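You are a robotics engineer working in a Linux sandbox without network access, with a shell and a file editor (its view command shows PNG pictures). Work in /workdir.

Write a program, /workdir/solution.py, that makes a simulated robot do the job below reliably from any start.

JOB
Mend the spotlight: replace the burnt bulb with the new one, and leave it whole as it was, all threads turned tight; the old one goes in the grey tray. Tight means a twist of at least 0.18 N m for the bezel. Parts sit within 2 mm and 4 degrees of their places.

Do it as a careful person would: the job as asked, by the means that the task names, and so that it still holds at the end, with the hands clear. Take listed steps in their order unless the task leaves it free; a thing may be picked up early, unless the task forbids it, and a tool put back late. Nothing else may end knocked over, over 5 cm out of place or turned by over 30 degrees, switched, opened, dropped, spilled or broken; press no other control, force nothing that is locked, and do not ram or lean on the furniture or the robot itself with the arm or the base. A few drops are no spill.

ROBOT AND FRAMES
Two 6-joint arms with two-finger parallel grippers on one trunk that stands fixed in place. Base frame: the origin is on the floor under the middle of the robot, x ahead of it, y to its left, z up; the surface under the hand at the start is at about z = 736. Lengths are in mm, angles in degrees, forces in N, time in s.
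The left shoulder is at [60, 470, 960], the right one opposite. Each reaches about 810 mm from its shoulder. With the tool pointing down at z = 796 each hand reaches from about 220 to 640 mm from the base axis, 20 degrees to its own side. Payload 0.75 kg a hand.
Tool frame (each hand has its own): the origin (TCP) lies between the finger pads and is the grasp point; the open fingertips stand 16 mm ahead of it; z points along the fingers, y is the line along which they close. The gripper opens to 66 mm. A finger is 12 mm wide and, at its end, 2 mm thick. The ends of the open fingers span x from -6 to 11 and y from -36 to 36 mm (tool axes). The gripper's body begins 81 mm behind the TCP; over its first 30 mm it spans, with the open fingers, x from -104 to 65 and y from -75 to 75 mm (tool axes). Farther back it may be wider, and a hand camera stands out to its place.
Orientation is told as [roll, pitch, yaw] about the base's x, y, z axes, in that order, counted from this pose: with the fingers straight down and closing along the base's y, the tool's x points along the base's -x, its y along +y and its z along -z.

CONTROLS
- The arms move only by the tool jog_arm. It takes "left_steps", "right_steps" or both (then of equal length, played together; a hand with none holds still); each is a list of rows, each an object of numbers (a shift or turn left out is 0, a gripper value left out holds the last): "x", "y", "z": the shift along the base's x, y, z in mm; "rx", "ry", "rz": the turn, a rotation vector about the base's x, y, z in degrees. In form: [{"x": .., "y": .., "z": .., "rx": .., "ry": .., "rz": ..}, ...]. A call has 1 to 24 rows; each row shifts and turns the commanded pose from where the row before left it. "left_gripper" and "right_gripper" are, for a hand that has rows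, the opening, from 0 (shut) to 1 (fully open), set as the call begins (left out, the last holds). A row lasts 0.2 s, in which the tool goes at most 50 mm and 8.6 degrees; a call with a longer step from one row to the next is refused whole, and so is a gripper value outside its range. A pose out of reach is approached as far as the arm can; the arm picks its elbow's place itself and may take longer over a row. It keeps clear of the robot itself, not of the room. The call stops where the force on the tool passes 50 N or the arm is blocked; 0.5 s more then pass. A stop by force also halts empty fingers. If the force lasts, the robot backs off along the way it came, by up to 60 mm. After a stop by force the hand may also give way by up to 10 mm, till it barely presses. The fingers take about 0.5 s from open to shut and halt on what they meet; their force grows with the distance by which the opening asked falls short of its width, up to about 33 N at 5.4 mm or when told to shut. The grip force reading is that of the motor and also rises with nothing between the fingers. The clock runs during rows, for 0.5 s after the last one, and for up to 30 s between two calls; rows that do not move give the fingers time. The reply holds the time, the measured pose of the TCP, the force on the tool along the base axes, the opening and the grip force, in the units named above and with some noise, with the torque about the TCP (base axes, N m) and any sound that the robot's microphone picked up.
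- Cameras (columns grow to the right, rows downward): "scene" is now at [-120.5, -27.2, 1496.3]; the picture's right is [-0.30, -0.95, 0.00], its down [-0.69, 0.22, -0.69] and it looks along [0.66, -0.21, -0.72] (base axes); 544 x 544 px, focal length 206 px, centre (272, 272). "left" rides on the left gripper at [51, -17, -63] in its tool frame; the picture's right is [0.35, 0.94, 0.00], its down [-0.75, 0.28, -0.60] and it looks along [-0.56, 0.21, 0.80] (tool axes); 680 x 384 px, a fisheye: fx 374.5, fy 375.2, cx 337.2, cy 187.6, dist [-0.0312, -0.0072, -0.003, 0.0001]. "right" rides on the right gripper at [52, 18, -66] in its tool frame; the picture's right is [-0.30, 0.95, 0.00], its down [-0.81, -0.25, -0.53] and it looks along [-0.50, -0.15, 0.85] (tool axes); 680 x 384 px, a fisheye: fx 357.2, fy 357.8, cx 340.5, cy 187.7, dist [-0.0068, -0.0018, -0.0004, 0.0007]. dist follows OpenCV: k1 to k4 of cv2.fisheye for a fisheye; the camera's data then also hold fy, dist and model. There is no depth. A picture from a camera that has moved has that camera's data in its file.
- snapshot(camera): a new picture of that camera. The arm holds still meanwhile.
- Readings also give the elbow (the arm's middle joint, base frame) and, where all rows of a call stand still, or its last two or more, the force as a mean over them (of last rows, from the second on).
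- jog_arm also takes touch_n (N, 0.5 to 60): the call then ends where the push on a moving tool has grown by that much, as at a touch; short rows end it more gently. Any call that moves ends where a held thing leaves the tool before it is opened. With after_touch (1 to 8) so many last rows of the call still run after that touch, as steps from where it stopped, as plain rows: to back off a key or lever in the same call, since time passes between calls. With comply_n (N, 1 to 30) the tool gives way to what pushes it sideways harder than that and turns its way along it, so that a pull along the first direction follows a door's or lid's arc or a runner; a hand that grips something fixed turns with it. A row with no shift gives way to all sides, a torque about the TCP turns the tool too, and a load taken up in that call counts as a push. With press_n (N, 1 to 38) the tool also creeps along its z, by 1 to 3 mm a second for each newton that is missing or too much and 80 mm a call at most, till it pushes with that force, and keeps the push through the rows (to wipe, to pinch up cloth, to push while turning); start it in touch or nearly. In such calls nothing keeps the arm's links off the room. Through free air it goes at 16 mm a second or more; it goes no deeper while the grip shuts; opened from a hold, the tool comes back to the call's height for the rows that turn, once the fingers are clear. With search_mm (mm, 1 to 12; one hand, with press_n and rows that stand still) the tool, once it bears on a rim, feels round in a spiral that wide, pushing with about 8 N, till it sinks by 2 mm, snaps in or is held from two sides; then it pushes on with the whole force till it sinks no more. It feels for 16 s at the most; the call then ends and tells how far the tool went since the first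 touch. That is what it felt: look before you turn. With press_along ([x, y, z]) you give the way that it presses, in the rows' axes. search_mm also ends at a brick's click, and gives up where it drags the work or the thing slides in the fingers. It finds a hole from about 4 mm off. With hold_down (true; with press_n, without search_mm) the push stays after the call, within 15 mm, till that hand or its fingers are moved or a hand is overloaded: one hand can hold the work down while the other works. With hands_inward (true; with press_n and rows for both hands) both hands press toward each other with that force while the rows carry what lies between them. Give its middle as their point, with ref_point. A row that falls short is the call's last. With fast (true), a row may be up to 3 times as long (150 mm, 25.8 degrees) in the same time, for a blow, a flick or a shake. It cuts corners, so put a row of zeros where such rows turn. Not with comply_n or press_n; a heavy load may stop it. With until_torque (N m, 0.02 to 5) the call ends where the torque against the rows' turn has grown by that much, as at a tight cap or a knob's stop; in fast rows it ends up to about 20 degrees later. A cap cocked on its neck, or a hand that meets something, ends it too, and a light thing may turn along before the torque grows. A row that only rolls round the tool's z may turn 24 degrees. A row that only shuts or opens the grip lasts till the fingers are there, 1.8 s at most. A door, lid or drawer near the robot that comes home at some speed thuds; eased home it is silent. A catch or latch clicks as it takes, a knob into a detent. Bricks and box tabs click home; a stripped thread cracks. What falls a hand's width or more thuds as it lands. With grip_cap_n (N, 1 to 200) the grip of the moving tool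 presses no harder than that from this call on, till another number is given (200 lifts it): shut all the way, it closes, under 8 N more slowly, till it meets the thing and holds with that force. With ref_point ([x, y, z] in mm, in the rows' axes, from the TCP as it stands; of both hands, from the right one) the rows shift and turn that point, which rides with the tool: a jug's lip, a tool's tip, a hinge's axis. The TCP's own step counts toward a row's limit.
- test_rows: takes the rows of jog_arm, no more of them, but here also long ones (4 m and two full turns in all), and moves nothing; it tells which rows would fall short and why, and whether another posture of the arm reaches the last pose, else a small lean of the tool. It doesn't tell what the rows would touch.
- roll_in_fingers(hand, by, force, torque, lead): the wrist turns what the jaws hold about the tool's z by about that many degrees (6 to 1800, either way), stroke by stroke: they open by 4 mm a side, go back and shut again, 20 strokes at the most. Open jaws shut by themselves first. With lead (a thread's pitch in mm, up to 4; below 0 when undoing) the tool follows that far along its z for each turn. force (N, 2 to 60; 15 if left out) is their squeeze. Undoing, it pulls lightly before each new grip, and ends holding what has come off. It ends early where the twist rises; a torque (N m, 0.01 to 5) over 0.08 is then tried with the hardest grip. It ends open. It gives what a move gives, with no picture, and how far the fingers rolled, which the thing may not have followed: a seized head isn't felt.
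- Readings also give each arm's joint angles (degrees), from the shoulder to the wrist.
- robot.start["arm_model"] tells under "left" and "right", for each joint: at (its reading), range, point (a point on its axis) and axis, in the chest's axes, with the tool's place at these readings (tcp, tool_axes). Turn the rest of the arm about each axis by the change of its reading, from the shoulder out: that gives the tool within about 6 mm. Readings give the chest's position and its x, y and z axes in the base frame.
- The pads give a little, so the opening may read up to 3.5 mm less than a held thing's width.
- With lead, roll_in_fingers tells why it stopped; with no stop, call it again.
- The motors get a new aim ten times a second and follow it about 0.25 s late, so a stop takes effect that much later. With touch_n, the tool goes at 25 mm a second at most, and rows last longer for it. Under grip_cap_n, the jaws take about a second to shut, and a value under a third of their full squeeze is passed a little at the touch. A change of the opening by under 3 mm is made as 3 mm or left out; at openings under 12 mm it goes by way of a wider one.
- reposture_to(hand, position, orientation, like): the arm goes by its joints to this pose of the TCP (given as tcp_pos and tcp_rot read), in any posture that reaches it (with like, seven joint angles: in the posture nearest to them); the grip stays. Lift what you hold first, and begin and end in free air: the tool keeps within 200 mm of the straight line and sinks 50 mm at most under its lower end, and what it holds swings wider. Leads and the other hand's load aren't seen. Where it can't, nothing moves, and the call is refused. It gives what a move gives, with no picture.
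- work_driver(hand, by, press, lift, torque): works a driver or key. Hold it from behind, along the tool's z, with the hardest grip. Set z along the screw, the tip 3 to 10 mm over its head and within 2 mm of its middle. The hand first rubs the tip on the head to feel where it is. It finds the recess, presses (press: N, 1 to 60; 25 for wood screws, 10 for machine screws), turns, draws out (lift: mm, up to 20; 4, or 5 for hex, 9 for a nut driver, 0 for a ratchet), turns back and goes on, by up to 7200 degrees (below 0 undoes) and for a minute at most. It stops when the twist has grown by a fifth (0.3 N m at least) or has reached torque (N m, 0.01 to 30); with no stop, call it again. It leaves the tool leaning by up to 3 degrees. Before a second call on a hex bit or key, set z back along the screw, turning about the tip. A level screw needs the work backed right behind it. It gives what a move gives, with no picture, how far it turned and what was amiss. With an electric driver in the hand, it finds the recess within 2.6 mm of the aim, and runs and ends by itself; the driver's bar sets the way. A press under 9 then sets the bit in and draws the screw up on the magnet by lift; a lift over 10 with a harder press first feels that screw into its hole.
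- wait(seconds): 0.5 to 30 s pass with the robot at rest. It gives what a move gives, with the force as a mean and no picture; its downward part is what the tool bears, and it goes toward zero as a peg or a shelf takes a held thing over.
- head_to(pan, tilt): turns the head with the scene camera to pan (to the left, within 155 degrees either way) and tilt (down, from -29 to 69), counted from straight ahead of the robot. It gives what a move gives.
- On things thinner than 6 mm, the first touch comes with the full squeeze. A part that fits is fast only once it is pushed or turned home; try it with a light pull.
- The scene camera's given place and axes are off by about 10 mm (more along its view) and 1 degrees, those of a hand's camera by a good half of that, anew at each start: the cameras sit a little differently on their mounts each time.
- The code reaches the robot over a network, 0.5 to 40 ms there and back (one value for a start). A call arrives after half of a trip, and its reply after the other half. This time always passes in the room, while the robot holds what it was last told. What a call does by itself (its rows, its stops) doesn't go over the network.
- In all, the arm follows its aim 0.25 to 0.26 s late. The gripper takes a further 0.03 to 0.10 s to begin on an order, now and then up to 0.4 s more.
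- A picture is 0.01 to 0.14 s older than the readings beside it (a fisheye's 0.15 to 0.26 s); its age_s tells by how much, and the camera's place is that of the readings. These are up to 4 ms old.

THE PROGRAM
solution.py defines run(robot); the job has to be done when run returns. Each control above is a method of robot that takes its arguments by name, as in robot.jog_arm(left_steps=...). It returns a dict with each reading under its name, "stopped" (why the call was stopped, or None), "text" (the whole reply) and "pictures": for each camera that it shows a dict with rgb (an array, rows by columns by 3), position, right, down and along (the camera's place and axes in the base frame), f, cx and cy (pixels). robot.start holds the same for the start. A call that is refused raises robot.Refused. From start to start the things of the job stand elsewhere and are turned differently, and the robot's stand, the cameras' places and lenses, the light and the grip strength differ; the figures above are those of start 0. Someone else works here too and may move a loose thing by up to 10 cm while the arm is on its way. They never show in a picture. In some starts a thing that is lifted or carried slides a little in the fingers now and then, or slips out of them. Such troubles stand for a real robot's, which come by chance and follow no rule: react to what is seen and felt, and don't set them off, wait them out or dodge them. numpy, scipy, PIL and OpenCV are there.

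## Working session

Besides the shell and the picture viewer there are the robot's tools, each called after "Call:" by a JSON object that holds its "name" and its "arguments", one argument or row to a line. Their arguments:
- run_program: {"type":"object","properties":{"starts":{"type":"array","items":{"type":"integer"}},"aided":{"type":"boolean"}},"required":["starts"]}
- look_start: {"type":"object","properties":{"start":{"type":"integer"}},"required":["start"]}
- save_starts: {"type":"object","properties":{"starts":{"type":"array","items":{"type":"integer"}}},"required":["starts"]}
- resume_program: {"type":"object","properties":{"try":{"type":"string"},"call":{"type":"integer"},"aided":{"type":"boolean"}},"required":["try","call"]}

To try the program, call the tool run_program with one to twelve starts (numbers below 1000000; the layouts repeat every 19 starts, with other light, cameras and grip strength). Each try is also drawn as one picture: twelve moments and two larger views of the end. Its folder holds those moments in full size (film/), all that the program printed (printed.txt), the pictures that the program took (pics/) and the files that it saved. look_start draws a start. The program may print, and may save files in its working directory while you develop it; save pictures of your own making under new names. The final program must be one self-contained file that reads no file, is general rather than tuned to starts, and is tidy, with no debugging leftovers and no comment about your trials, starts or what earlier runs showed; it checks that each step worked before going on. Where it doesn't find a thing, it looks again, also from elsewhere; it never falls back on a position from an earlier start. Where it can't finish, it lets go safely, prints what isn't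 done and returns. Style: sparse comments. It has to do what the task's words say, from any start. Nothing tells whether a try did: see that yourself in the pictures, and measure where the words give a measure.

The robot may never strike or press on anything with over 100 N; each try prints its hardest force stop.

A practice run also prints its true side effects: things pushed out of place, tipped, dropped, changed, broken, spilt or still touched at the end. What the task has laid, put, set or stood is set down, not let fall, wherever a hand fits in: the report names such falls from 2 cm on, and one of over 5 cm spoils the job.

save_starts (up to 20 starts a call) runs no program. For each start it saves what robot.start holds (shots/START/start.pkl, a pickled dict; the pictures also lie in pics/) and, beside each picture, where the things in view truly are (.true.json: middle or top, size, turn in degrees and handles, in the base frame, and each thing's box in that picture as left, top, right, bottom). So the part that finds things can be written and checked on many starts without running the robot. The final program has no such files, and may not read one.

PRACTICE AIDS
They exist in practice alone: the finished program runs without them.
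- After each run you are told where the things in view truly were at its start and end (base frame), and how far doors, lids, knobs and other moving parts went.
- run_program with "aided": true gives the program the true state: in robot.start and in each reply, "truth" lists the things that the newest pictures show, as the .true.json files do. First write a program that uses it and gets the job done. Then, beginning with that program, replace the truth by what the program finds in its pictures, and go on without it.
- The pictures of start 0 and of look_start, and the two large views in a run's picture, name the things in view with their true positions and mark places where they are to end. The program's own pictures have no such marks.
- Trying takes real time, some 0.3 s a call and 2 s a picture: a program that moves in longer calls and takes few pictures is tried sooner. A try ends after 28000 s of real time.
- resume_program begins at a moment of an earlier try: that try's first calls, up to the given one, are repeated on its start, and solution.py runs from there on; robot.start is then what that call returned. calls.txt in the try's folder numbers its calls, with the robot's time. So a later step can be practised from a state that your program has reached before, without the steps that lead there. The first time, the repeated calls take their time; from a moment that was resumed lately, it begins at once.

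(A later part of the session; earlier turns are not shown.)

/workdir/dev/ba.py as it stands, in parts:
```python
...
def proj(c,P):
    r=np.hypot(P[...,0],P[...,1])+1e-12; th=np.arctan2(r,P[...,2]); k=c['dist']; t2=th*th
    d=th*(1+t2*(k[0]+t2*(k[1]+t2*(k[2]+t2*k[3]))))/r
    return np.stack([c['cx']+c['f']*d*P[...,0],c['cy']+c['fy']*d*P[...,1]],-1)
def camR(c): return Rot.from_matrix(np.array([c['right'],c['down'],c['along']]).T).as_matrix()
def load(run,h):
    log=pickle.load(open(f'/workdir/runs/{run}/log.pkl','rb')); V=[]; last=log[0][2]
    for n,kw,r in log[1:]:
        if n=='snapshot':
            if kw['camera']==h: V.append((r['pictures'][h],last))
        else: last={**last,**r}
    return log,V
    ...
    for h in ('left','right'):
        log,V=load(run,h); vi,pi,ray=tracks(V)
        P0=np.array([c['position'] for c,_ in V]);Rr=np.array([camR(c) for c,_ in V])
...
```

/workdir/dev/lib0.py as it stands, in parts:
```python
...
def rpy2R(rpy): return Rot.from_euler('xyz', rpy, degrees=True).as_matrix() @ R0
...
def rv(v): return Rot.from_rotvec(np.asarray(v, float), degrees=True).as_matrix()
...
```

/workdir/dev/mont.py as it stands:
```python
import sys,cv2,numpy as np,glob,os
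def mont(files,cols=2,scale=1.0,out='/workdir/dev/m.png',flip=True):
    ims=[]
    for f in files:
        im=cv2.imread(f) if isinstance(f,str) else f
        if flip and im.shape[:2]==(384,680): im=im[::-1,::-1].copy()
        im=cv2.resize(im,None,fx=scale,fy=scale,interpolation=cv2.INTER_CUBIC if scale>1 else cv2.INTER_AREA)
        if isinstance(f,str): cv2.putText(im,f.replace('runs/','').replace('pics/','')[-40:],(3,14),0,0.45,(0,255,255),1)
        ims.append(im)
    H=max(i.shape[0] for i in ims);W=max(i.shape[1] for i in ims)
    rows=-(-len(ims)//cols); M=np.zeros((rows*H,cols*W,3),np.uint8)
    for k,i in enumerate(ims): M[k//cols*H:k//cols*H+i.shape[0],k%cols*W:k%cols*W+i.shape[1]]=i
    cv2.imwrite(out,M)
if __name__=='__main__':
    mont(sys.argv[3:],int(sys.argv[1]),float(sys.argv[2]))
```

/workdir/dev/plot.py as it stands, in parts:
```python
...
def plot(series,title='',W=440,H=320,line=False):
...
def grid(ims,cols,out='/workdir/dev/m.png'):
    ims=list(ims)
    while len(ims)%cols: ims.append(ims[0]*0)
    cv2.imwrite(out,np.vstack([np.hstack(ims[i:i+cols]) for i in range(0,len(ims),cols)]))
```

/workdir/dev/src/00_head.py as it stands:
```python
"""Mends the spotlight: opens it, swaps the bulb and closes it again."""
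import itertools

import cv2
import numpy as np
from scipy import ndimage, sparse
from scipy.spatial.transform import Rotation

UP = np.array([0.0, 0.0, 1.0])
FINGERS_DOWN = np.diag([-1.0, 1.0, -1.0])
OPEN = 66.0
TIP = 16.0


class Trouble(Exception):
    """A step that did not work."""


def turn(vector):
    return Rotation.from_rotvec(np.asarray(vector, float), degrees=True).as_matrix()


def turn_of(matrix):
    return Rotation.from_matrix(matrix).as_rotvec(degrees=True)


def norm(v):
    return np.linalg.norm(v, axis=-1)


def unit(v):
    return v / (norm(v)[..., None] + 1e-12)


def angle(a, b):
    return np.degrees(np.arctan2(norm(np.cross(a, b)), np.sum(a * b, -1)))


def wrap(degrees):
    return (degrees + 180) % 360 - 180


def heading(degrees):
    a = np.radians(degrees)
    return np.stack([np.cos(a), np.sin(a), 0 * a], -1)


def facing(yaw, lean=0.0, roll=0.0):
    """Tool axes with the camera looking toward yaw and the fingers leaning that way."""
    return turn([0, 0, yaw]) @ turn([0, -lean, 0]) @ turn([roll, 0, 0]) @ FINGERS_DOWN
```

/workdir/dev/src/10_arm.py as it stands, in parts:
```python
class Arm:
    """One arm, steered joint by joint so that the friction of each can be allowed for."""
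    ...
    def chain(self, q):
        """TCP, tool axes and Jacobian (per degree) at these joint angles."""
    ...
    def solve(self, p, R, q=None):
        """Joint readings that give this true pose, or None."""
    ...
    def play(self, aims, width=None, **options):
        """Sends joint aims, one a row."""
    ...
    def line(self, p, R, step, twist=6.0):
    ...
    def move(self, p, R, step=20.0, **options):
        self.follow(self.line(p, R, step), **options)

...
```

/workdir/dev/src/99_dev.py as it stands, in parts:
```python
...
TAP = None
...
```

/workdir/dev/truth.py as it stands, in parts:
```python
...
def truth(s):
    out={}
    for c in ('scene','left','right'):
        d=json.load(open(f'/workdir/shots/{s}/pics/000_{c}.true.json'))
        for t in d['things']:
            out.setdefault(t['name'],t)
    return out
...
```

Call:
{"name": "run_program", "arguments": {
  "starts": [10],
  "aided": true
}}

```text
start 10: the program crashed; ended at 198 s after 157 calls; force stops 0; side effects: none; picture: runs/006_start10/film.png
truly, at the start (base frame, mm): new bulb middle [447.0, 103.0, 751.0], turned -137.0 degrees; reflector middle [517.0, 84.0, 806.0], turned -89.0 degrees; lens middle [517.0, 84.0, 824.0], turned -89.0 degrees; bezel middle [517.0, 84.0, 804.0], turned -89.0 degrees; grey tray top [418.0, -22.0, 744.0], turned -108.0 degrees; scrap tray middle [418.0, -22.0, 752.0], turned -108.0 degrees; terminal block middle [418.0, -187.0, 758.0], turned -75.0 degrees; terminal block middle [358.0, -255.0, 758.0], turned -101.0 degrees; terminal block middle [486.0, -210.0, 758.0], turned -85.0 degrees; lamp body middle [517.0, 84.0, 766.0], turned -89.0 degrees; terminal block middle [502.0, -263.0, 758.0], turned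 -61.0 degrees; terminal block middle [448.0, -304.0, 758.0], turned -95.0 degrees; terminal block middle [390.0, -344.0, 758.0], turned -71.0 degrees; terminal block middle [540.0, -290.0, 758.0], turned -56.0 degrees; black plug middle [385.0, 348.0, 747.0], turned -89.0 degrees; red plug middle [425.0, 343.0, 747.0], turned -89.0 degrees
truly, at the end (base frame, mm): new bulb middle [447.0, 103.0, 751.0], turned -137.0 degrees; reflector middle [517.0, 84.0, 806.0], turned -89.0 degrees; lens middle [517.0, 84.0, 824.0], turned -89.0 degrees; bezel middle [517.0, 84.0, 804.0], turned -89.0 degrees; grey tray top [418.0, -22.0, 744.0], turned -108.0 degrees; scrap tray middle [418.0, -22.0, 752.0], turned -108.0 degrees; lamp body middle [517.0, 84.0, 766.0], turned -89.0 degrees; terminal block middle [418.0, -187.0, 758.0], turned -75.0 degrees; terminal block middle [486.0, -210.0, 758.0], turned -85.0 degrees; terminal block middle [358.0, -255.0, 758.0], turned -101.0 degrees; terminal block middle [502.0, -263.0, 758.0], turned -61.0 degrees; terminal block middle [448.0, -304.0, 758.0], turned -95.0 degrees; lamp leaflet middle [709.0, 102.0, 867.0], turned -87.0 degrees; terminal block middle [540.0, -290.0, 758.0], turned -56.0 degrees; terminal block middle [390.0, -344.0, 758.0], turned -71.0 degrees; red plug middle [425.0, 343.0, 747.0], turned -89.0 degrees
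1.]
  [154 jog_arm] ['right hand out of reach, approached as far as the arm can: row 2 (row 2: the arm would meet the other arm; short by 20.0 mm and 3.0 degrees)']
   z 10 [ -8.57 -10.08 -16.7    0.17   2.12  -2.68] [ 1. -1. -1. -1.  1. -1.]
  [155 jog_arm] ['right hand out of reach, approached as far as the arm can: row 1 (row 1: the arm would meet the other arm; short by 26.0 mm and 3.0 degrees)']
   z 15 [ -8.57 -10.08 -21.7    0.17   2.12  -2.68] [ 1. -1. -1. -1.  1. -1.]
   z 20 [-13.13  -8.03 -24.1    0.59   3.53  -2.8 ] [ 1. -1. -1. -1.  1. -1.]
  [157 jog_arm] ['stops so far: 1', 'stopped in row 2 (right hand): the arm was blocked (hand on the other arm); the commanded pose is now the measured one']
Traceback (most recent call last):
  File "solution.py", line 238, in run
    try: _run(TAP)
         ~~~~^^^^^
  File "solution.py", line 203, in run
    a.nudge(p+z*UP,R); print('   z',z,err(p+z*UP),a.way)
    ~~~~~~~^^^^^^^^^^
  File "solution.py", line 179, in nudge
    self.follow([self.q + best[1]], **options)
    ~~~~~~~~~~~^^^^^^^^^^^^^^^^^^^^^^^^^^^^^^^
  File "solution.py", line 145, in follow
    self.play(aims + [aim] * rest, **options)
    ~~~~~~~~~^^^^^^^^^^^^^^^^^^^^^^^^^^^^^^^^
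  File "solution.py", line 128, in play
    raise Trouble(f"the {self.side} arm was stopped: {reply['stopped']}")
<run_path>.Trouble: the right arm was stopped: stopped in row 2 (right hand): the arm was blocked (hand on the other arm); the commanded pose is now the measured one

cpu 1
Traceback (most recent call last):
  File "solution.py", line 238, in run
    try: _run(TAP)
         ~~~~^^^^^
  File "solution.py", line 203, in run
    a.nudge(p+z*UP,R); print('   z',z,err(p+z*UP),a.way)
    ~~~~~~~^^^^^^^^^^
  File "solution.py", line 179, in nudge
    self.follow([self.q + best[1]], **options)
    ~~~~~~~~~~~^^^^^^^^^^^^^^^^^^^^^^^^^^^^^^^
  File "solution.py", line 145, in follow
    self.play(aims + [aim] * rest, **options)
    ~~~~~~~~~^^^^^^^^^^^^^^^^^^^^^^^^^^^^^^^^
  File "solution.py", line 128, in play
    raise Trouble(f"the {self.side} arm was stopped: {reply['stopped']}")
<run_path>.Trouble: the right arm was stopped: stopped in row 2 (right hand): the arm was blocked (hand on the other arm); the commanded pose is now the measured one
```

```bash
cd /workdir; head -93 runs/006_start10/printed.txt | cut -c1-130
```

```text
left 440 settle [-6.05  1.2  -7.61  0.01  0.64 -0.75]
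left 440 settle [-0.48 -0.11  0.3   0.09  0.43 -0.43]
left 440 settle [ 0.41 -0.29 -0.21  0.1   0.44  0.01]
left 440 settle [ 0.66 -0.61 -0.21  0.09  0.36 -0.01]
left 440 settle [ 0.9  -0.29 -0.51  0.22  0.44 -0.04]
   z 5 [-0.52 -0.97 -1.    0.11 -0.15  0.41] [ 1. -1.  1.  1.  1.  1.]
   z 10 [ 0.28 -0.44  0.49 -0.3   0.05  0.38] [-1. -1. -1.  1.  1. -1.]
   z 15 [-0.37  1.83 -1.6   0.3   0.02  0.02] [-1. -1. -1. -1.  1. -1.]
   z 20 [ 0.1  -0.82  1.7  -0.47  0.02  0.02] [-1. -1. -1.  1.  1. -1.]
   z 25 [ 0.07  0.1  -0.3  -0.39  0.05 -0.01] [-1. -1. -1. -1.  1.  1.]
   z 30 [ 0.33  0.77 -0.71  0.25 -0.1  -0.08] [ 1. -1. -1. -1.  1.  1.]
   z 35 [-0.51 -0.96  0.2  -0.01 -0.26  0.17] [ 1. -1. -1.  1.  1.  1.]
   z 40 [ 0.67  1.03  1.09 -0.11  0.    0.18] [-1. -1. -1.  1.  1. -1.]
   z 35 [-0.79  0.14  1.7  -0.1  -0.05 -0.08] [ 1. -1.  1.  1. -1. -1.]
   z 30 [-0.71 -0.42 -3.01 -0.1   0.14  0.29] [ 1.  1.  1.  1. -1.  1.]
   z 25 [-0.44 -0.4  -1.21  0.02 -0.09  0.14] [ 1.  1.  1. -1. -1. -1.]
   z 20 [-0.22  0.21  0.71  0.39  0.09 -0.07] [ 1.  1.  1. -1. -1. -1.]
   z 15 [ 0.02 -1.89  0.1  -0.21  0.11 -0.41] [-1.  1.  1.  1. -1. -1.]
   z 10 [ 0.01  0.01  0.39 -0.08 -0.19 -0.09] [-1.  1.  1. -1. -1.  1.]
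   z 5 [ 0.15  0.54 -0.7  -0.09  0.13  0.1 ] [-1.  1.  1. -1. -1.  1.]
   z 0 [0.31 0.42 0.4  0.23 0.22 0.1 ] [ 1.  1.  1. -1. -1.  1.]
   d [ 0.25 -0.26  0.  ] [-1.02 -0.37 -0.61  0.07  0.31 -0.23] [-0.61 -0.68 -0.6   0.18  0.18 -0.2 ]
   d [ 0.21 -1.07  0.  ] [ 0.31  0.04 -1.6   0.17 -0.35  0.07] [ 0.45 -0.08  0.2   0.17 -0.08  0.06]
   d [ 2.61  1.89 -0.  ] [ 1.16 -0.77  0.19 -0.18 -0.05 -0.18] [-0.99  0.68  0.4   0.19  0.6   0.19]
   d [-2.53 -1.25  0.  ] [0.7  0.53 0.6  0.09 0.28 0.09] [ 0.77 -0.54  0.89 -0.2   0.28  0.2 ]
   d [-4.65 -0.44 -0.  ] [-0.69  0.5  -0.91 -0.1  -0.   -0.1 ] [-0.55 -0.62 -0.61 -0.11 -0.06 -0.12]
   d [-1.46 -1.09 -0.  ] [ 0.58 -1.37  1.5   0.2  -0.07 -0.07] [ 0.11  0.64  0.5   0.1   0.2  -0.1 ]
   line [ 0.27 -0.95 -1.39 -0.09 -0.02 -0.1 ]
   line [-0.73  1.35  1.8  -0.09 -0.16  0.5 ]
band [0.09 1.23 0.34 0.12 0.16 0.16] sag [ 0.39 -0.12 -0.58 -1.   -0.11  0.64]
left 520 settle [-0.3   0.19 -3.9   0.08  0.61 -0.41]
left 520 settle [ 0.68 -1.48  2.1  -0.28 -0.16  0.07]
left 520 settle [ 0.28 -1.16  1.29 -0.15 -0.33  0.05]
left 520 settle [ 0.02  1.72  0.7   0.71 -0.29 -0.04]
left 520 settle [-0.68 -1.28 -1.5  -0.07 -0.35  0.06]
   z 5 [-0.16  1.85  0.6   0.31 -0.29  0.27] [-1. -1. -1. -1.  1.  1.]
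   z 10 [-0.43 -1.11 -0.71 -0.48  0.09 -0.28] [-1. -1. -1.  1.  1. -1.]
   z 15 [ 0.35  0.2  -0.2  -0.14 -0.07 -0.02] [-1. -1. -1. -1.  1.  1.]
   z 20 [ 1.13  0.23  0.19 -0.1  -0.17  0.06] [-1. -1. -1.  1.  1. -1.]
   z 25 [-0.46  0.46 -0.11 -0.1  -0.05  0.08] [-1. -1. -1.  1.  1. -1.]
   z 30 [-0.37  0.26 -0.2  -0.05  0.36 -0.14] [-1. -1. -1.  1.  1. -1.]
   z 35 [ 0.67  0.45  1.   -0.08 -0.17 -0.12] [-1. -1. -1.  1.  1.  1.]
   z 40 [-0.5   0.1   0.49 -0.09 -0.16 -0.14] [-1. -1. -1.  1.  1. -1.]
   z 35 [ 1.01 -1.22  1.6  -0.51 -0.07 -0.06] [-1.  1. -1.  1. -1.  1.]
   z 30 [ 0.37 -0.58  1.2  -0.31 -0.04 -0.12] [-1.  1.  1. -1. -1.  1.]
   z 25 [ 0.27 -0.38  1.   -0.3  -0.07 -0.11] [-1.  1.  1. -1. -1.  1.]
   z 20 [-0.38  0.89 -0.11  0.03  0.12 -0.21] [-1.  1.  1. -1. -1.  1.]
   z 15 [-0.69  0.5  -0.2  -0.03  0.13 -0.22] [-1.  1.  1.  1. -1.  1.]
   z 10 [ 0.21 -2.24 -0.7  -0.77 -0.09 -0.21] [-1.  1.  1.  1. -1.  1.]
   z 5 [ 0.86  1.69  0.59  0.23 -0.04  0.15] [-1.  1.  1. -1. -1.  1.]
   z 0 [-0.17 -0.78  0.7  -0.31  0.22 -0.3 ] [-1.  1.  1.  1. -1. -1.]
   d [ 0.82  2.09 -0.  ] [ 0.59  0.86 -1.   -0.03  0.14  0.06] [ 0.99  1.06 -1.    0.03  0.04  0.01]
   d [ 2.73 -1.33  0.  ] [-1.46 -1.73 -0.8  -0.01 -0.04  0.  ] [ 0.05 -1.26 -0.01 -0.01 -0.02  0.08]
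   d [ 1.81  0.19 -0.  ] [ 0.44  0.99 -0.1  -0.15  0.46  0.08] [ 0.26  0.76 -0.   -0.1   0.66  0.  ]
   d [-1.84 -0.92  0.  ] [ 2.23 -0.59  1.3  -0.1  -0.17 -0.19] [ 0.56 -0.3  -0.01  0.07 -0.19 -0.23]
   d [-2.02 -0.42 -0.  ] [ 0.61  0.9   0.09  0.41 -0.17  0.26] [-2.68 -0.72 -0.71  0.01  0.6   0.1 ]
   d [1.08 0.43 0.  ] [-0.8  -1.31 -0.1  -0.1  -0.27  0.09] [-0.31 -0.53 -0.   -0.09 -0.44  0.09]
   line [ 1.76  0.74  0.8   0.17 -0.4  -0.39]
   line [-0.34 -0.17 -0.3  -0.   -0.39  0.01]
band [0.09 1.3  0.27 0.12 0.11 0.17] sag [ 0.28 -0.23 -1.14 -1.03  0.62  0.83]
left 580 settle [-1.88 -1.05 -3.9  -0.34  0.71 -0.23]
left 580 settle [-0.14 -1.12 -0.51 -0.44  0.45  0.04]
left 580 settle [ 0.51  0.03 -0.2  -0.07  0.36 -0.05]
left 580 settle [ 0.44  0.1  -0.2  -0.08  0.37 -0.04]
left 580 settle [ 0.44  0.1  -0.2  -0.08  0.37 -0.04]
   z 5 [ 2.35  0.47  2.2  -0.18 -0.49 -0.09] [-1. -1.  1.  1. -1. -1.]
   z 10 [-1.09  0.76 -1.91 -0.05  0.24 -0.14] [-1. -1.  1.  1.  1. -1.]
   z 15 [-0.22 -0.06 -1.5  -0.2   0.01 -0.46] [-1. -1. -1.  1.  1. -1.]
   z 20 [ 0.14  0.56 -0.   -0.23  0.15 -0.26] [-1. -1. -1. -1.  1.  1.]
   z 25 [ 0.49  0.67  2.1  -0.06 -0.45 -0.23] [ 1. -1. -1. -1.  1.  1.]
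   z 30 [-0.52  0.69 -0.4   0.19  0.1   0.16] [ 1. -1. -1. -1.  1.  1.]
   z 35 [-0.61 -0.89 -1.69  0.21  0.16  0.16] [ 1. -1. -1.  1.  1. -1.]
   z 40 [-0.39 -1.43 -0.19 -0.35  0.06 -0.32] [-1. -1. -1.  1.  1. -1.]
   z 35 [ 1.31  0.41  3.7   0.11 -0.67 -0.06] [-1. -1.  1. -1. -1.  1.]
   z 30 [-0.27 -0.64 -1.   -0.31  0.07  0.2 ] [-1.  1.  1.  1. -1.  1.]
   z 25 [-0.81  1.94  0.1   0.57  0.24  0.13] [-1.  1.  1. -1. -1. -1.]
   z 20 [-0.08 -0.54  0.   -0.26  0.12  0.2 ] [-1.  1.  1.  1. -1. -1.]
   z 15 [ 0.07 -0.52 -0.31 -0.11  0.02 -0.12] [-1.  1.  1. -1. -1. -1.]
   z 10 [-0.72  0.46 -0.11  0.07 -0.13  0.33] [-1.  1.  1. -1. -1.  1.]
   z 5 [-0.74 -0.4  -1.3  -0.03  0.31 -0.08] [-1.  1.  1.  1. -1. -1.]
   z 0 [ 0.78 -0.57  1.51 -0.07 -0.32 -0.13] [-1.  1.  1. -1. -1.  1.]
   d [-1.31 -0.26  0.  ] [-0.1   0.37 -2.   -0.17 -0.13 -0.08] [ 2.23 -0.56  1.   -0.29 -0.28 -0.4 ]
   d [ 2.99 -2.52  0.  ] [-0.35 -1.2  -1.3  -0.18  0.08 -0.14] [-0.21  1.24 -0.91  0.47  0.29  0.18]
   d [2.69 1.56 0.  ] [ 2.17 -2.16  1.89 -0.1  -0.19  0.18] [-0.28  0.39 -0.6  -0.14 -0.17  0.25]
   d [-0.63  2.92  0.  ] [ 0.42  1.39  0.09 -0.2  -0.04 -0.21] [-0.76 -1.61  0.29 -0.05  0.04 -0.24]
   d [3.6  2.63 0.  ] [-0.65 -0.99 -1.4   0.03 -0.02 -0.21] [-0.    0.67 -0.   -0.03 -0.11  0.15]
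   d [-2.42 -0.01  0.  ] [ 1.15 -0.08 -0.4  -0.27  0.44  0.09] [-0.12 -0.23 -0.31 -0.18  0.87 -0.15]
   line [ 0.87  0.51 -0.9   0.24  0.13  0.11]
   line [-3.29  0.71 -4.11  0.01  0.42  0.02]
band [0.12 1.48 0.32 0.18 0.13 0.08] sag [ 0.4  -0.54 -1.27 -1.14  0.44  1.06]
right 440 settle [-3.24  0.37 -5.9  -0.42  0.33  0.8 ]
right 440 settle [-0.82  2.78 -0.3   0.54  0.66  0.11]
right 440 settle [ 2.4  -0.54 -0.3   0.11 -0.05 -0.16]
```

```bash
cd /workdir; cat > dev/e5.py <<'E'

def run(robot):
    A={h:Arm(robot,h) for h in ('left','right')}
    for h,sg in (('left',1),('right',-1)):
        A[h].move(np.array([300,300.*sg,1050]),facing(-35*sg))
    a=A['left']; az=-52; p=a.shoulder+540*heading(az); p[2]=900; R=facing(az,15)
    a.move(p,R); D=[]
    for j,st,n in ((0,.04,14),(1,.2,16),(2,.1,14),(3,.05,14),(4,.06,14)):
        d=[]
        for sg in (1,-1,1):
            for k in range(n):
                aim=a.aim.copy(); aim[j]+=sg*st; a.play([aim,aim])
                pp,RR,J=a.chain(a.q); Ax=J[3:].T
                tau=(J[:3]*180/np.pi+np.cross(Ax,-200*RR[:,2]).T).T@a.force/1000+Ax@a.torque
                d.append(np.r_[a.aim,a.q,tau])
        D.append(np.array(d))
    pickle.dump(D,open('D.pkl','wb'))
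E
cat dev/src/00_head.py dev/src/10_arm.py dev/e5.py dev/src/99_dev.py > solution.py
```

```text
(no output)
```

Call:
{"name": "run_program", "arguments": {
  "starts": [10],
  "aided": true
}}

```text
start 10: the program ran to its end; ended at 211 s after 219 calls; force stops 0; side effects: none; picture: runs/007_start10/film.png
truly, at the start (base frame, mm): new bulb middle [447.0, 103.0, 751.0], turned -137.0 degrees; reflector middle [517.0, 84.0, 806.0], turned -89.0 degrees; lens middle [517.0, 84.0, 824.0], turned -89.0 degrees; bezel middle [517.0, 84.0, 804.0], turned -89.0 degrees; grey tray top [418.0, -22.0, 744.0], turned -108.0 degrees; scrap tray middle [418.0, -22.0, 752.0], turned -108.0 degrees; terminal block middle [418.0, -187.0, 758.0], turned -75.0 degrees; terminal block middle [358.0, -255.0, 758.0], turned -101.0 degrees; terminal block middle [486.0, -210.0, 758.0], turned -85.0 degrees; lamp body middle [517.0, 84.0, 766.0], turned -89.0 degrees; terminal block middle [502.0, -263.0, 758.0], turned -61.0 degrees; terminal block middle [448.0, -304.0, 758.0], turned -95.0 degrees; terminal block middle [390.0, -344.0, 758.0], turned -71.0 degrees; terminal block middle [540.0, -290.0, 758.0], turned -56.0 degrees; black plug middle [385.0, 348.0, 747.0], turned -89.0 degrees; red plug middle [425.0, 343.0, 747.0], turned -89.0 degrees
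truly, at the end (base frame, mm): new bulb middle [447.0, 103.0, 751.0], turned -137.0 degrees; reflector middle [517.0, 84.0, 806.0], turned -89.0 degrees; lens middle [517.0, 84.0, 824.0], turned -89.0 degrees; bezel middle [517.0, 84.0, 804.0], turned -89.0 degrees; grey tray top [418.0, -22.0, 744.0], turned -108.0 degrees; scrap tray middle [418.0, -22.0, 752.0], turned -108.0 degrees; lamp body middle [517.0, 84.0, 766.0], turned -89.0 degrees; terminal block middle [418.0, -187.0, 758.0], turned -75.0 degrees; terminal block middle [486.0, -210.0, 758.0], turned -85.0 degrees; terminal block middle [358.0, -255.0, 758.0], turned -101.0 degrees; terminal block middle [390.0, -344.0, 758.0], turned -71.0 degrees; black plug middle [385.0, 348.0, 747.0], turned -89.0 degrees; red plug middle [425.0, 343.0, 747.0], turned -89.0 degrees; terminal block middle [385.0, -404.0, 758.0], turned -76.0 degrees; terminal block middle [448.0, -304.0, 758.0], turned -95.0 degrees; lamp leaflet middle [709.0, 102.0, 867.0], turned -87.0 degrees
cpu 1
```

```bash
cd /workdir/dev; python3 -c "
import pickle,glob
from plot import *
D=pickle.load(open(sorted(glob.glob('../runs/*/D.pkl'))[-1],'rb'))
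ims=[]
for j,d in enumerate(D):
    ims.append(plot([(d[:,j]-d[0,j],d[:,6+j]-d[0,6+j])],f'J{j+1} q vs aim',H=250,line=True))
    ims.append(plot([(d[:,j]-d[0,j],d[:,12+j])],f'J{j+1} tau vs aim',H=250,line=True))
    ims.append(plot([(np.arange(len(d)),d[:,6+k]-d[0,6+k]) for k in range(6) if k!=j],'others',H=250,line=True))
grid(ims,3)
"
```

```text
(no output)
```

View /workdir/dev/m.png

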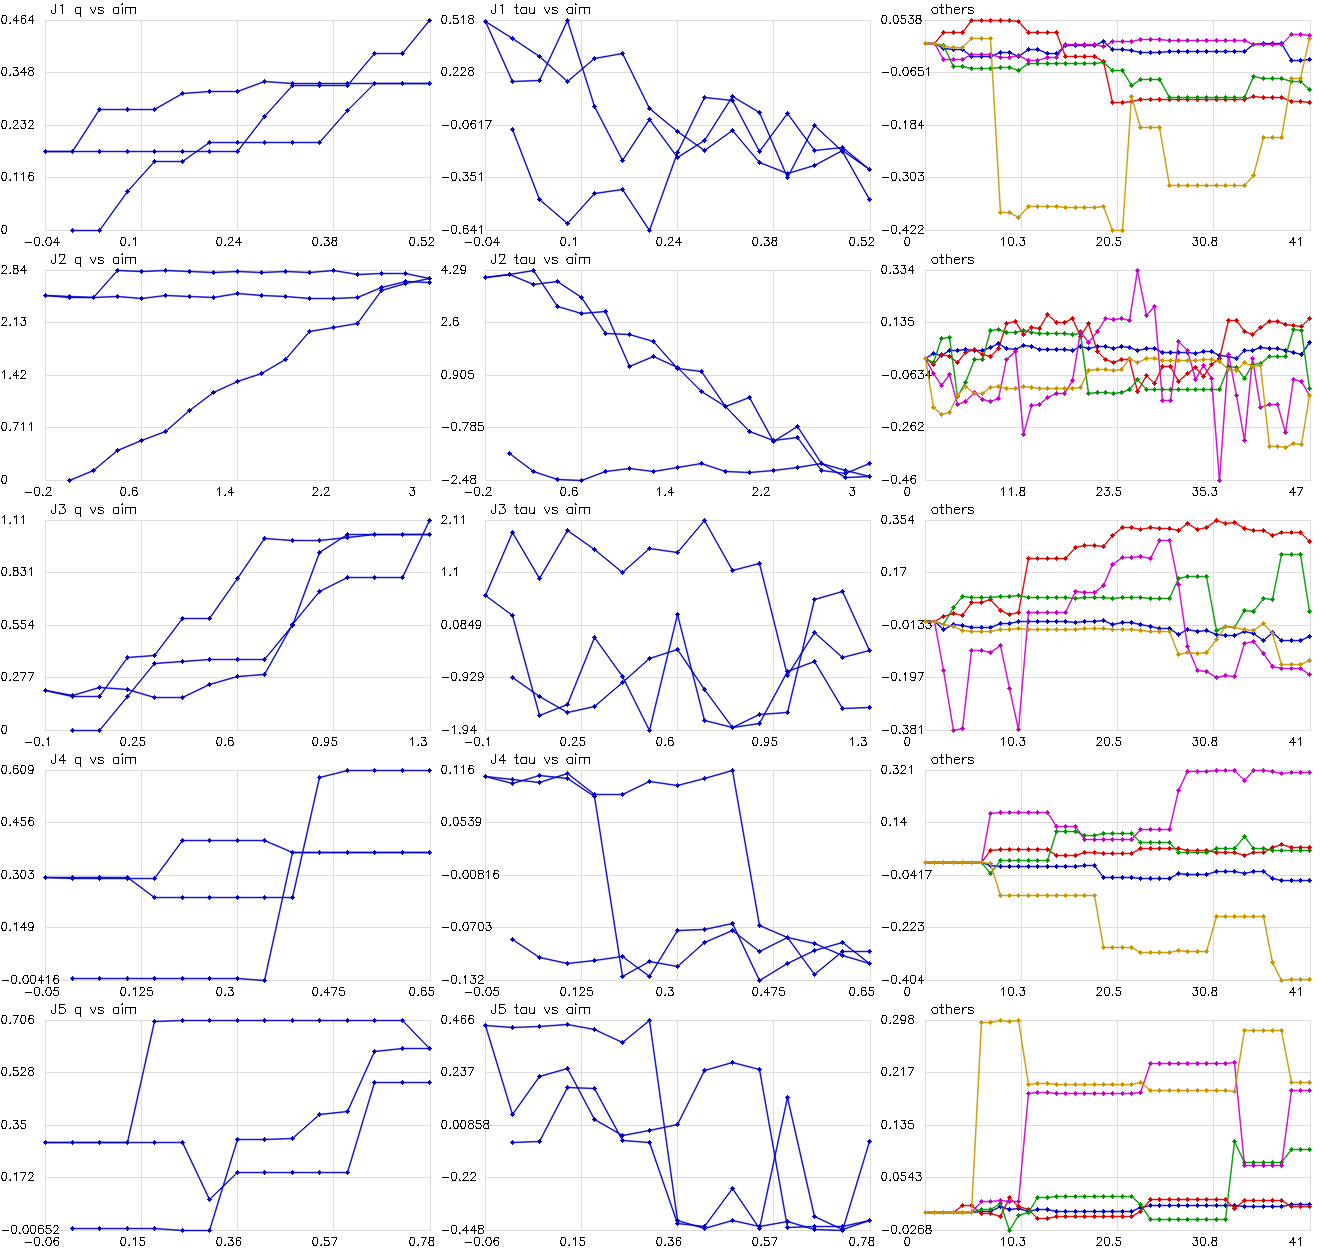

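```bash
cd /workdir/dev; cat > a5.py <<'E'
from ba import *
from mont import mont
import glob
C=[]
for f in sorted(glob.glob('/workdir/shots/*/start.pkl')):
    st=pickle.load(open(f,'rb'))
    for h in ('left','right'):
        c=st['pictures'][h]; p=np.array(st[h+'_tcp_pos']);R=rpy2R(st[h+'_tcp_rot'])
        g=cv2.GaussianBlur(c['rgb'].max(2).astype(np.float32),(0,0),0.7)
        C.append(dict(c=c,mt=R.T@(c['position']-p),mR=R.T@camR(c),g=g))
def outline(sh):
    xa,xb,z,y,t,b1,b2,cc,c1=sh; P=[];Q=[]
    for s in (-1,1):
        A=np.array([xa,s*y,z]);B=np.array([xb,s*y,z]);B2=B+[0,s*t,0]
        segs=[(A+30*np.array([-b1,s*c1,-1]),A,14),(A,B,10),(B2,B2+30*np.array([b2,s*cc,-1]),14)]
        for a,b,n in segs:
            u=np.linspace(0.12,.88,n)[:,None]; P.append(a+u*(b-a)); Q.append(a+(u+.01*s)*(b-a))
    return np.vstack(P),np.vstack(Q)
def pr(e,m,sh):
    P,Q=outline(sh); R=rv(m[3:])@e['mR']
    a=proj(e['c'],(P-e['mt']-m[:3])@R); b=proj(e['c'],(Q-e['mt']-m[:3])@R); t=b-a; t/=np.linalg.norm(t,axis=1)[:,None]
    return a,np.c_[-t[:,1],t[:,0]]
def samp(g,uv): return ndimage.map_coordinates(g,[uv[...,1],uv[...,0]],order=1,mode='nearest')
sh=np.array([-4,4,16,33,1,.2,.2,.3,0.])
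# corners from the dark mask
ims=[]
for e in C:
    m=(e['g']<np.percentile(e['g'],18)*1.15+22).astype(np.uint8); m=cv2.morphologyEx(m,cv2.MORPH_OPEN,np.ones((3,3),np.uint8))
    e['sd']=cv2.distanceTransform(1-m,cv2.DIST_L2,5)-cv2.distanceTransform(m,cv2.DIST_L2,5)
    e['m']=np.zeros(6)
a,n=pr(C[0],np.zeros(6),sh); print(a[18],n[18])
G=np.array(np.meshgrid(*[np.arange(-9,9.1,1.5)]*3)).reshape(3,-1).T
for rnd in range(3):
  for e in C:
    P,Q=outline(sh); _,n=pr(e,np.zeros(6),sh); n=n*np.sign(-n[18,1])
    uv=proj(e['c'],(P-e['mt']-G[:,None])@e['mR']); w=(12,6,4)[rnd]
    sc=((samp(e['sd'],uv+w*n)>0)*1.+(samp(e['sd'],uv-w*n)<0)*2).mean(1)-(G**2).sum(1)*3e-4
    e['m']=np.r_[G[sc.argmax()],0,0,0]
  for reach in ((20,12,8),(10,6,4),(6,4,3,3))[rnd]:
    H=np.eye(9)*1e-2;g=np.zeros(9);T=[];rs=[]
    for e in C:
        a,n=pr(e,e['m'],sh); n=n*np.sign(-n[18,1]); s=np.arange(-reach,reach+.1,.25)
        v=samp(e['g'],a[:,None]+(s+1)[:,None]*n[:,None])-samp(e['g'],a[:,None]+(s-1)[:,None]*n[:,None])
        v=v*(samp(e['sd'],a[:,None]+(s-5)[:,None]*n[:,None])<0)
        r=s[v.argmax(1)]; w=(v.max(1)>12)/(1+(r/(reach/4))**2)**2; rs.append(np.median(np.abs(r))); e['r']=rs[-1]
        Jm=np.array([((pr(e,e['m']+d,sh)[0]-a)*n).sum(1)/.01 for d in np.eye(6)*.01]).T
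        Js=np.array([((pr(e,e['m'],sh+d)[0]-a)*n).sum(1)/.001 for d in np.eye(9)*.001]).T
        pw=1/np.array([3,3,4,.5,.5,.5])**2; Hi=np.linalg.inv(Jm.T*w@Jm+np.diag(pw)); gm=Jm.T*w@r-pw*e['m']; B=Js.T*w@Jm
        H+=Js.T*w@Js-B@Hi@B.T; g+=Js.T*w@r-B@Hi@gm; T.append((Hi,gm,B))
    ds=np.linalg.solve(H,g); sh=sh+ds
    for e,(Hi,gm,B) in zip(C,T): e['m']=e['m']+Hi@(gm-B.T@ds)
    print(reach,np.round(sh,3).tolist(),np.median(rs),np.max(rs))
print(np.sqrt(np.diag(np.linalg.inv(H))))
M=np.array([e['m'] for e in C]); print(M.mean(0),M.std(0)); print(np.std([e['m'][:3]@e['mR'] for e in C],0),np.abs([e['m'][:3]@e['mR'] for e in C]).max(0))
for e in sorted(C,key=lambda e:-e['r'])[:3]+C[:1]:
    im=e['c']['rgb'][...,::-1].copy()
    for u in pr(e,e['m'],sh)[0]: cv2.circle(im,tuple(np.round(u).astype(int)),1,(0,0,255),-1)
    ims.append(im)
mont(ims,2)
E
python3 a5.py
```

```text
[201.83 132.26] [-0.98 -0.18]
20 [9.778, 16.891, -7.337, 23.997, 2.715, 0.281, 0.26, 0.232, 0.046] 8.5625 20.0
12 [12.652, 19.097, -11.261, 22.294, 2.031, 0.319, 0.234, 0.317, 0.072] 3.6875 12.0
8 [12.969, 19.575, -11.785, 22.159, 1.297, 0.341, 0.214, 0.386, 0.087] 0.875 8.0
10 [13.726, 20.636, -11.038, 22.639, 0.927, 0.345, 0.203, 0.428, 0.091] 4.3125 10.0
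6 [13.512, 20.386, -10.625, 22.76, 1.076, 0.355, 0.2, 0.434, 0.097] 1.1875 6.0
4 [13.706, 20.53, -10.593, 22.623, 1.105, 0.358, 0.199, 0.438, 0.098] 0.75 4.0
6 [12.469, 19.688, -8.185, 23.608, 0.888, 0.357, 0.199, 0.438, 0.097] 3.0 6.0
4 [12.006, 19.217, -6.945, 23.953, 1.158, 0.359, 0.2, 0.435, 0.098] 1.75 4.0
3 [12.047, 19.237, -6.801, 23.991, 1.269, 0.36, 0.2, 0.435, 0.099] 0.8125 3.0
3 [11.992, 19.212, -6.531, 24.029, 1.217, 0.359, 0.2, 0.436, 0.099] 0.625 3.0
[1.3  1.08 1.95 0.77 0.29 0.01 0.   0.01 0.  ]
[ 0.   -0.79 -0.    0.03 -0.   -0.  ] [3.3  3.09 2.92 0.2  0.2  0.26]
[3.18 2.7  3.42] [10.43  7.37  8.57]
```

View /workdir/dev/m.png

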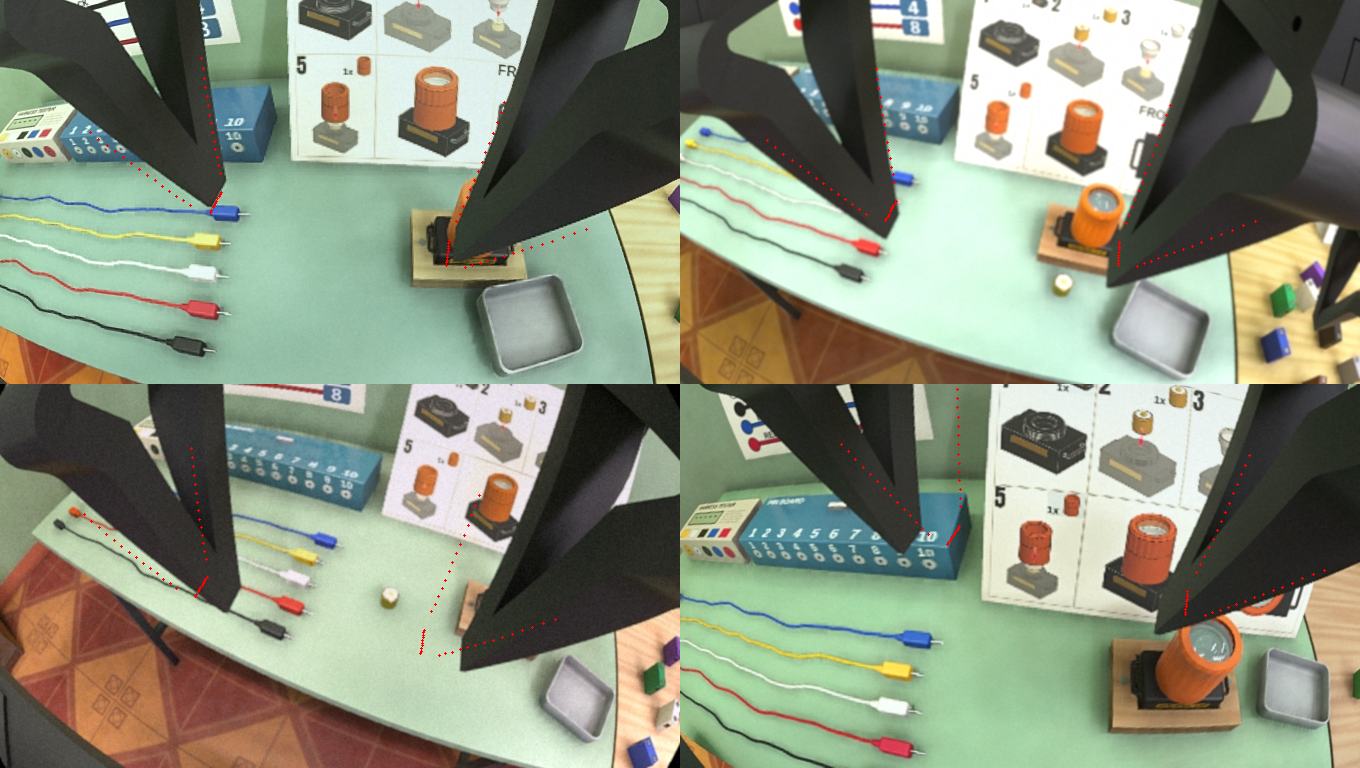

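```bash
cd /workdir/dev; sed -i 's/sh=np.array(\[-4,4,16,33,1,.2,.2,.3,0.\])/sh=np.array([-5,5,16,33,1.6,.36,.2,.43,0.1])/; s/np.arange(-9,9.1,1.5)/np.arange(-15,15.1,1.5)/; s/H=np.eye(9)\*1e-2;/H=np.eye(9)*1e-2;H[3,3]=1e9;/; s/\*3e-4/*1e-4/; s/np.array(\[3,3,4,.5,.5,.5\])/np.array([4,4,5,.5,.5,.5])/' a5.py; python3 a5.py
```

```text
[201.78 132.54] [-0.98 -0.18]
20 [-5.014, 4.675, 12.92, 33.0, 2.635, 0.314, 0.22, 0.36, 0.066] 7.875 19.875
12 [-5.248, 4.595, 13.471, 33.0, 1.954, 0.317, 0.219, 0.374, 0.074] 1.5625 10.5
8 [-5.369, 4.602, 13.658, 33.0, 1.514, 0.329, 0.211, 0.4, 0.082] 0.625 7.125
10 [-3.088, 6.938, 14.328, 33.0, 1.335, 0.323, 0.21, 0.41, 0.079] 3.625 8.75
6 [-3.171, 6.767, 14.818, 33.0, 1.542, 0.338, 0.205, 0.421, 0.087] 0.75 6.0
4 [-3.063, 6.869, 14.747, 33.0, 1.599, 0.34, 0.205, 0.419, 0.088] 0.375 4.0
6 [-2.55, 7.476, 15.198, 33.0, 1.313, 0.336, 0.204, 0.423, 0.086] 2.6875 6.0
4 [-2.562, 7.359, 15.255, 33.0, 1.647, 0.341, 0.205, 0.421, 0.089] 0.75 4.0
3 [-2.438, 7.487, 15.398, 33.0, 1.649, 0.343, 0.203, 0.424, 0.089] 0.375 3.0
3 [-2.428, 7.508, 15.42, 33.0, 1.607, 0.342, 0.203, 0.426, 0.089] 0.25 3.0
[0.61 0.63 0.79 0.   0.4  0.01 0.01 0.02 0.01]
[-0.    0.33 -0.   -0.   -0.   -0.01] [5.04 3.19 4.53 0.16 0.18 0.22]
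[3.2  3.98 5.44] [10.81 14.7  17.64]
```

View /workdir/dev/m.png

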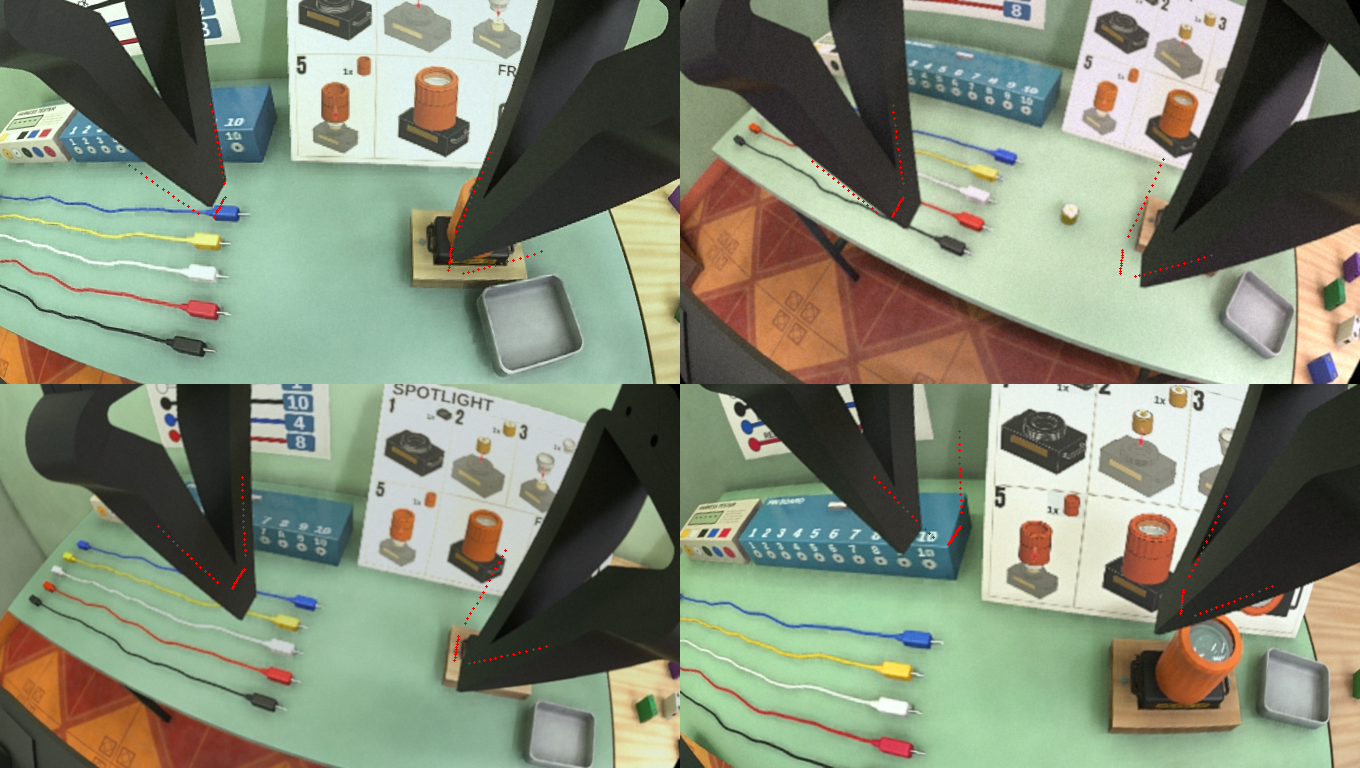

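```bash
cd /workdir; cat > dev/e6.py <<'E'

def run(robot):
    A={h:Arm(robot,h) for h in ('left','right')}
    for h,sg in (('left',1),('right',-1)):
        A[h].move(np.array([300,380.*sg,1050]),facing(-20*sg),step=40)
    robot.head_to(pan=0,tilt=50); robot.snapshot(camera='scene')
    L=np.array(TAP.truth['bezel']['centre']); h='left' if L[1]>0 else 'right'; a=A[h]; sg=np.sign(L[1])
    rng=np.random.default_rng(2); n=0
    while n<44:
        low=n>=24
        p=np.array([L[0]-rng.uniform(110 if low else 0,190),L[1]+rng.uniform(-130,130),rng.uniform(815,850) if low else rng.uniform(905,960)])
        yaw=np.degrees(np.arctan2(L[1]-p[1],L[0]+100-p[0]))+rng.uniform(-45,45)
        R=facing(yaw,rng.uniform(-10,38),rng.uniform(-8,8))
        if norm(p-200*R[:,2]-a.shoulder)>592: continue
        try:
            if n==24: a.line(p,R,30); a.move(np.r_[p[:2],910],R,step=30)
            a.move(p,R,step=30,rest=3,width=[66,66,66,45,66,66,66,25][n%8])
        except Trouble as e: print(e); continue
        n+=1; robot.snapshot(camera=h)
E
cat dev/src/00_head.py dev/src/10_arm.py dev/e6.py dev/src/99_dev.py > solution.py
cat > dev/logs.py <<'E'
import pickle,glob,cv2,os
def loadlog(run):
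    d=run if run.startswith('/') else '/workdir/runs/'+run
    log=pickle.load(open(d+'/log.pkl','rb'))
    files={c:sorted(glob.glob(f'{d}/pics/*_{c}.png'),key=lambda f:int(os.path.basename(f).split('_')[0])) for c in('left','right','scene')}
    for n,kw,r in log:
        for c,p in r['pictures'].items():
            f=files[c].pop(0); p['file']=f
            if 'rgb' not in p: p['rgb']=cv2.imread(f)[...,::-1].copy()
    return log
E
sed -i "s#log=pickle.load(open(f'/workdir/runs/{run}/log.pkl','rb')); V#log=__import__('logs').loadlog(run); V#; s/log,V=load(run,h); vi,pi,ray=tracks(V)/log,V=load(run,h)\n        if not V: continue\n        vi,pi,ray=tracks(V)/" dev/ba.py
```

```text
(no output)
```

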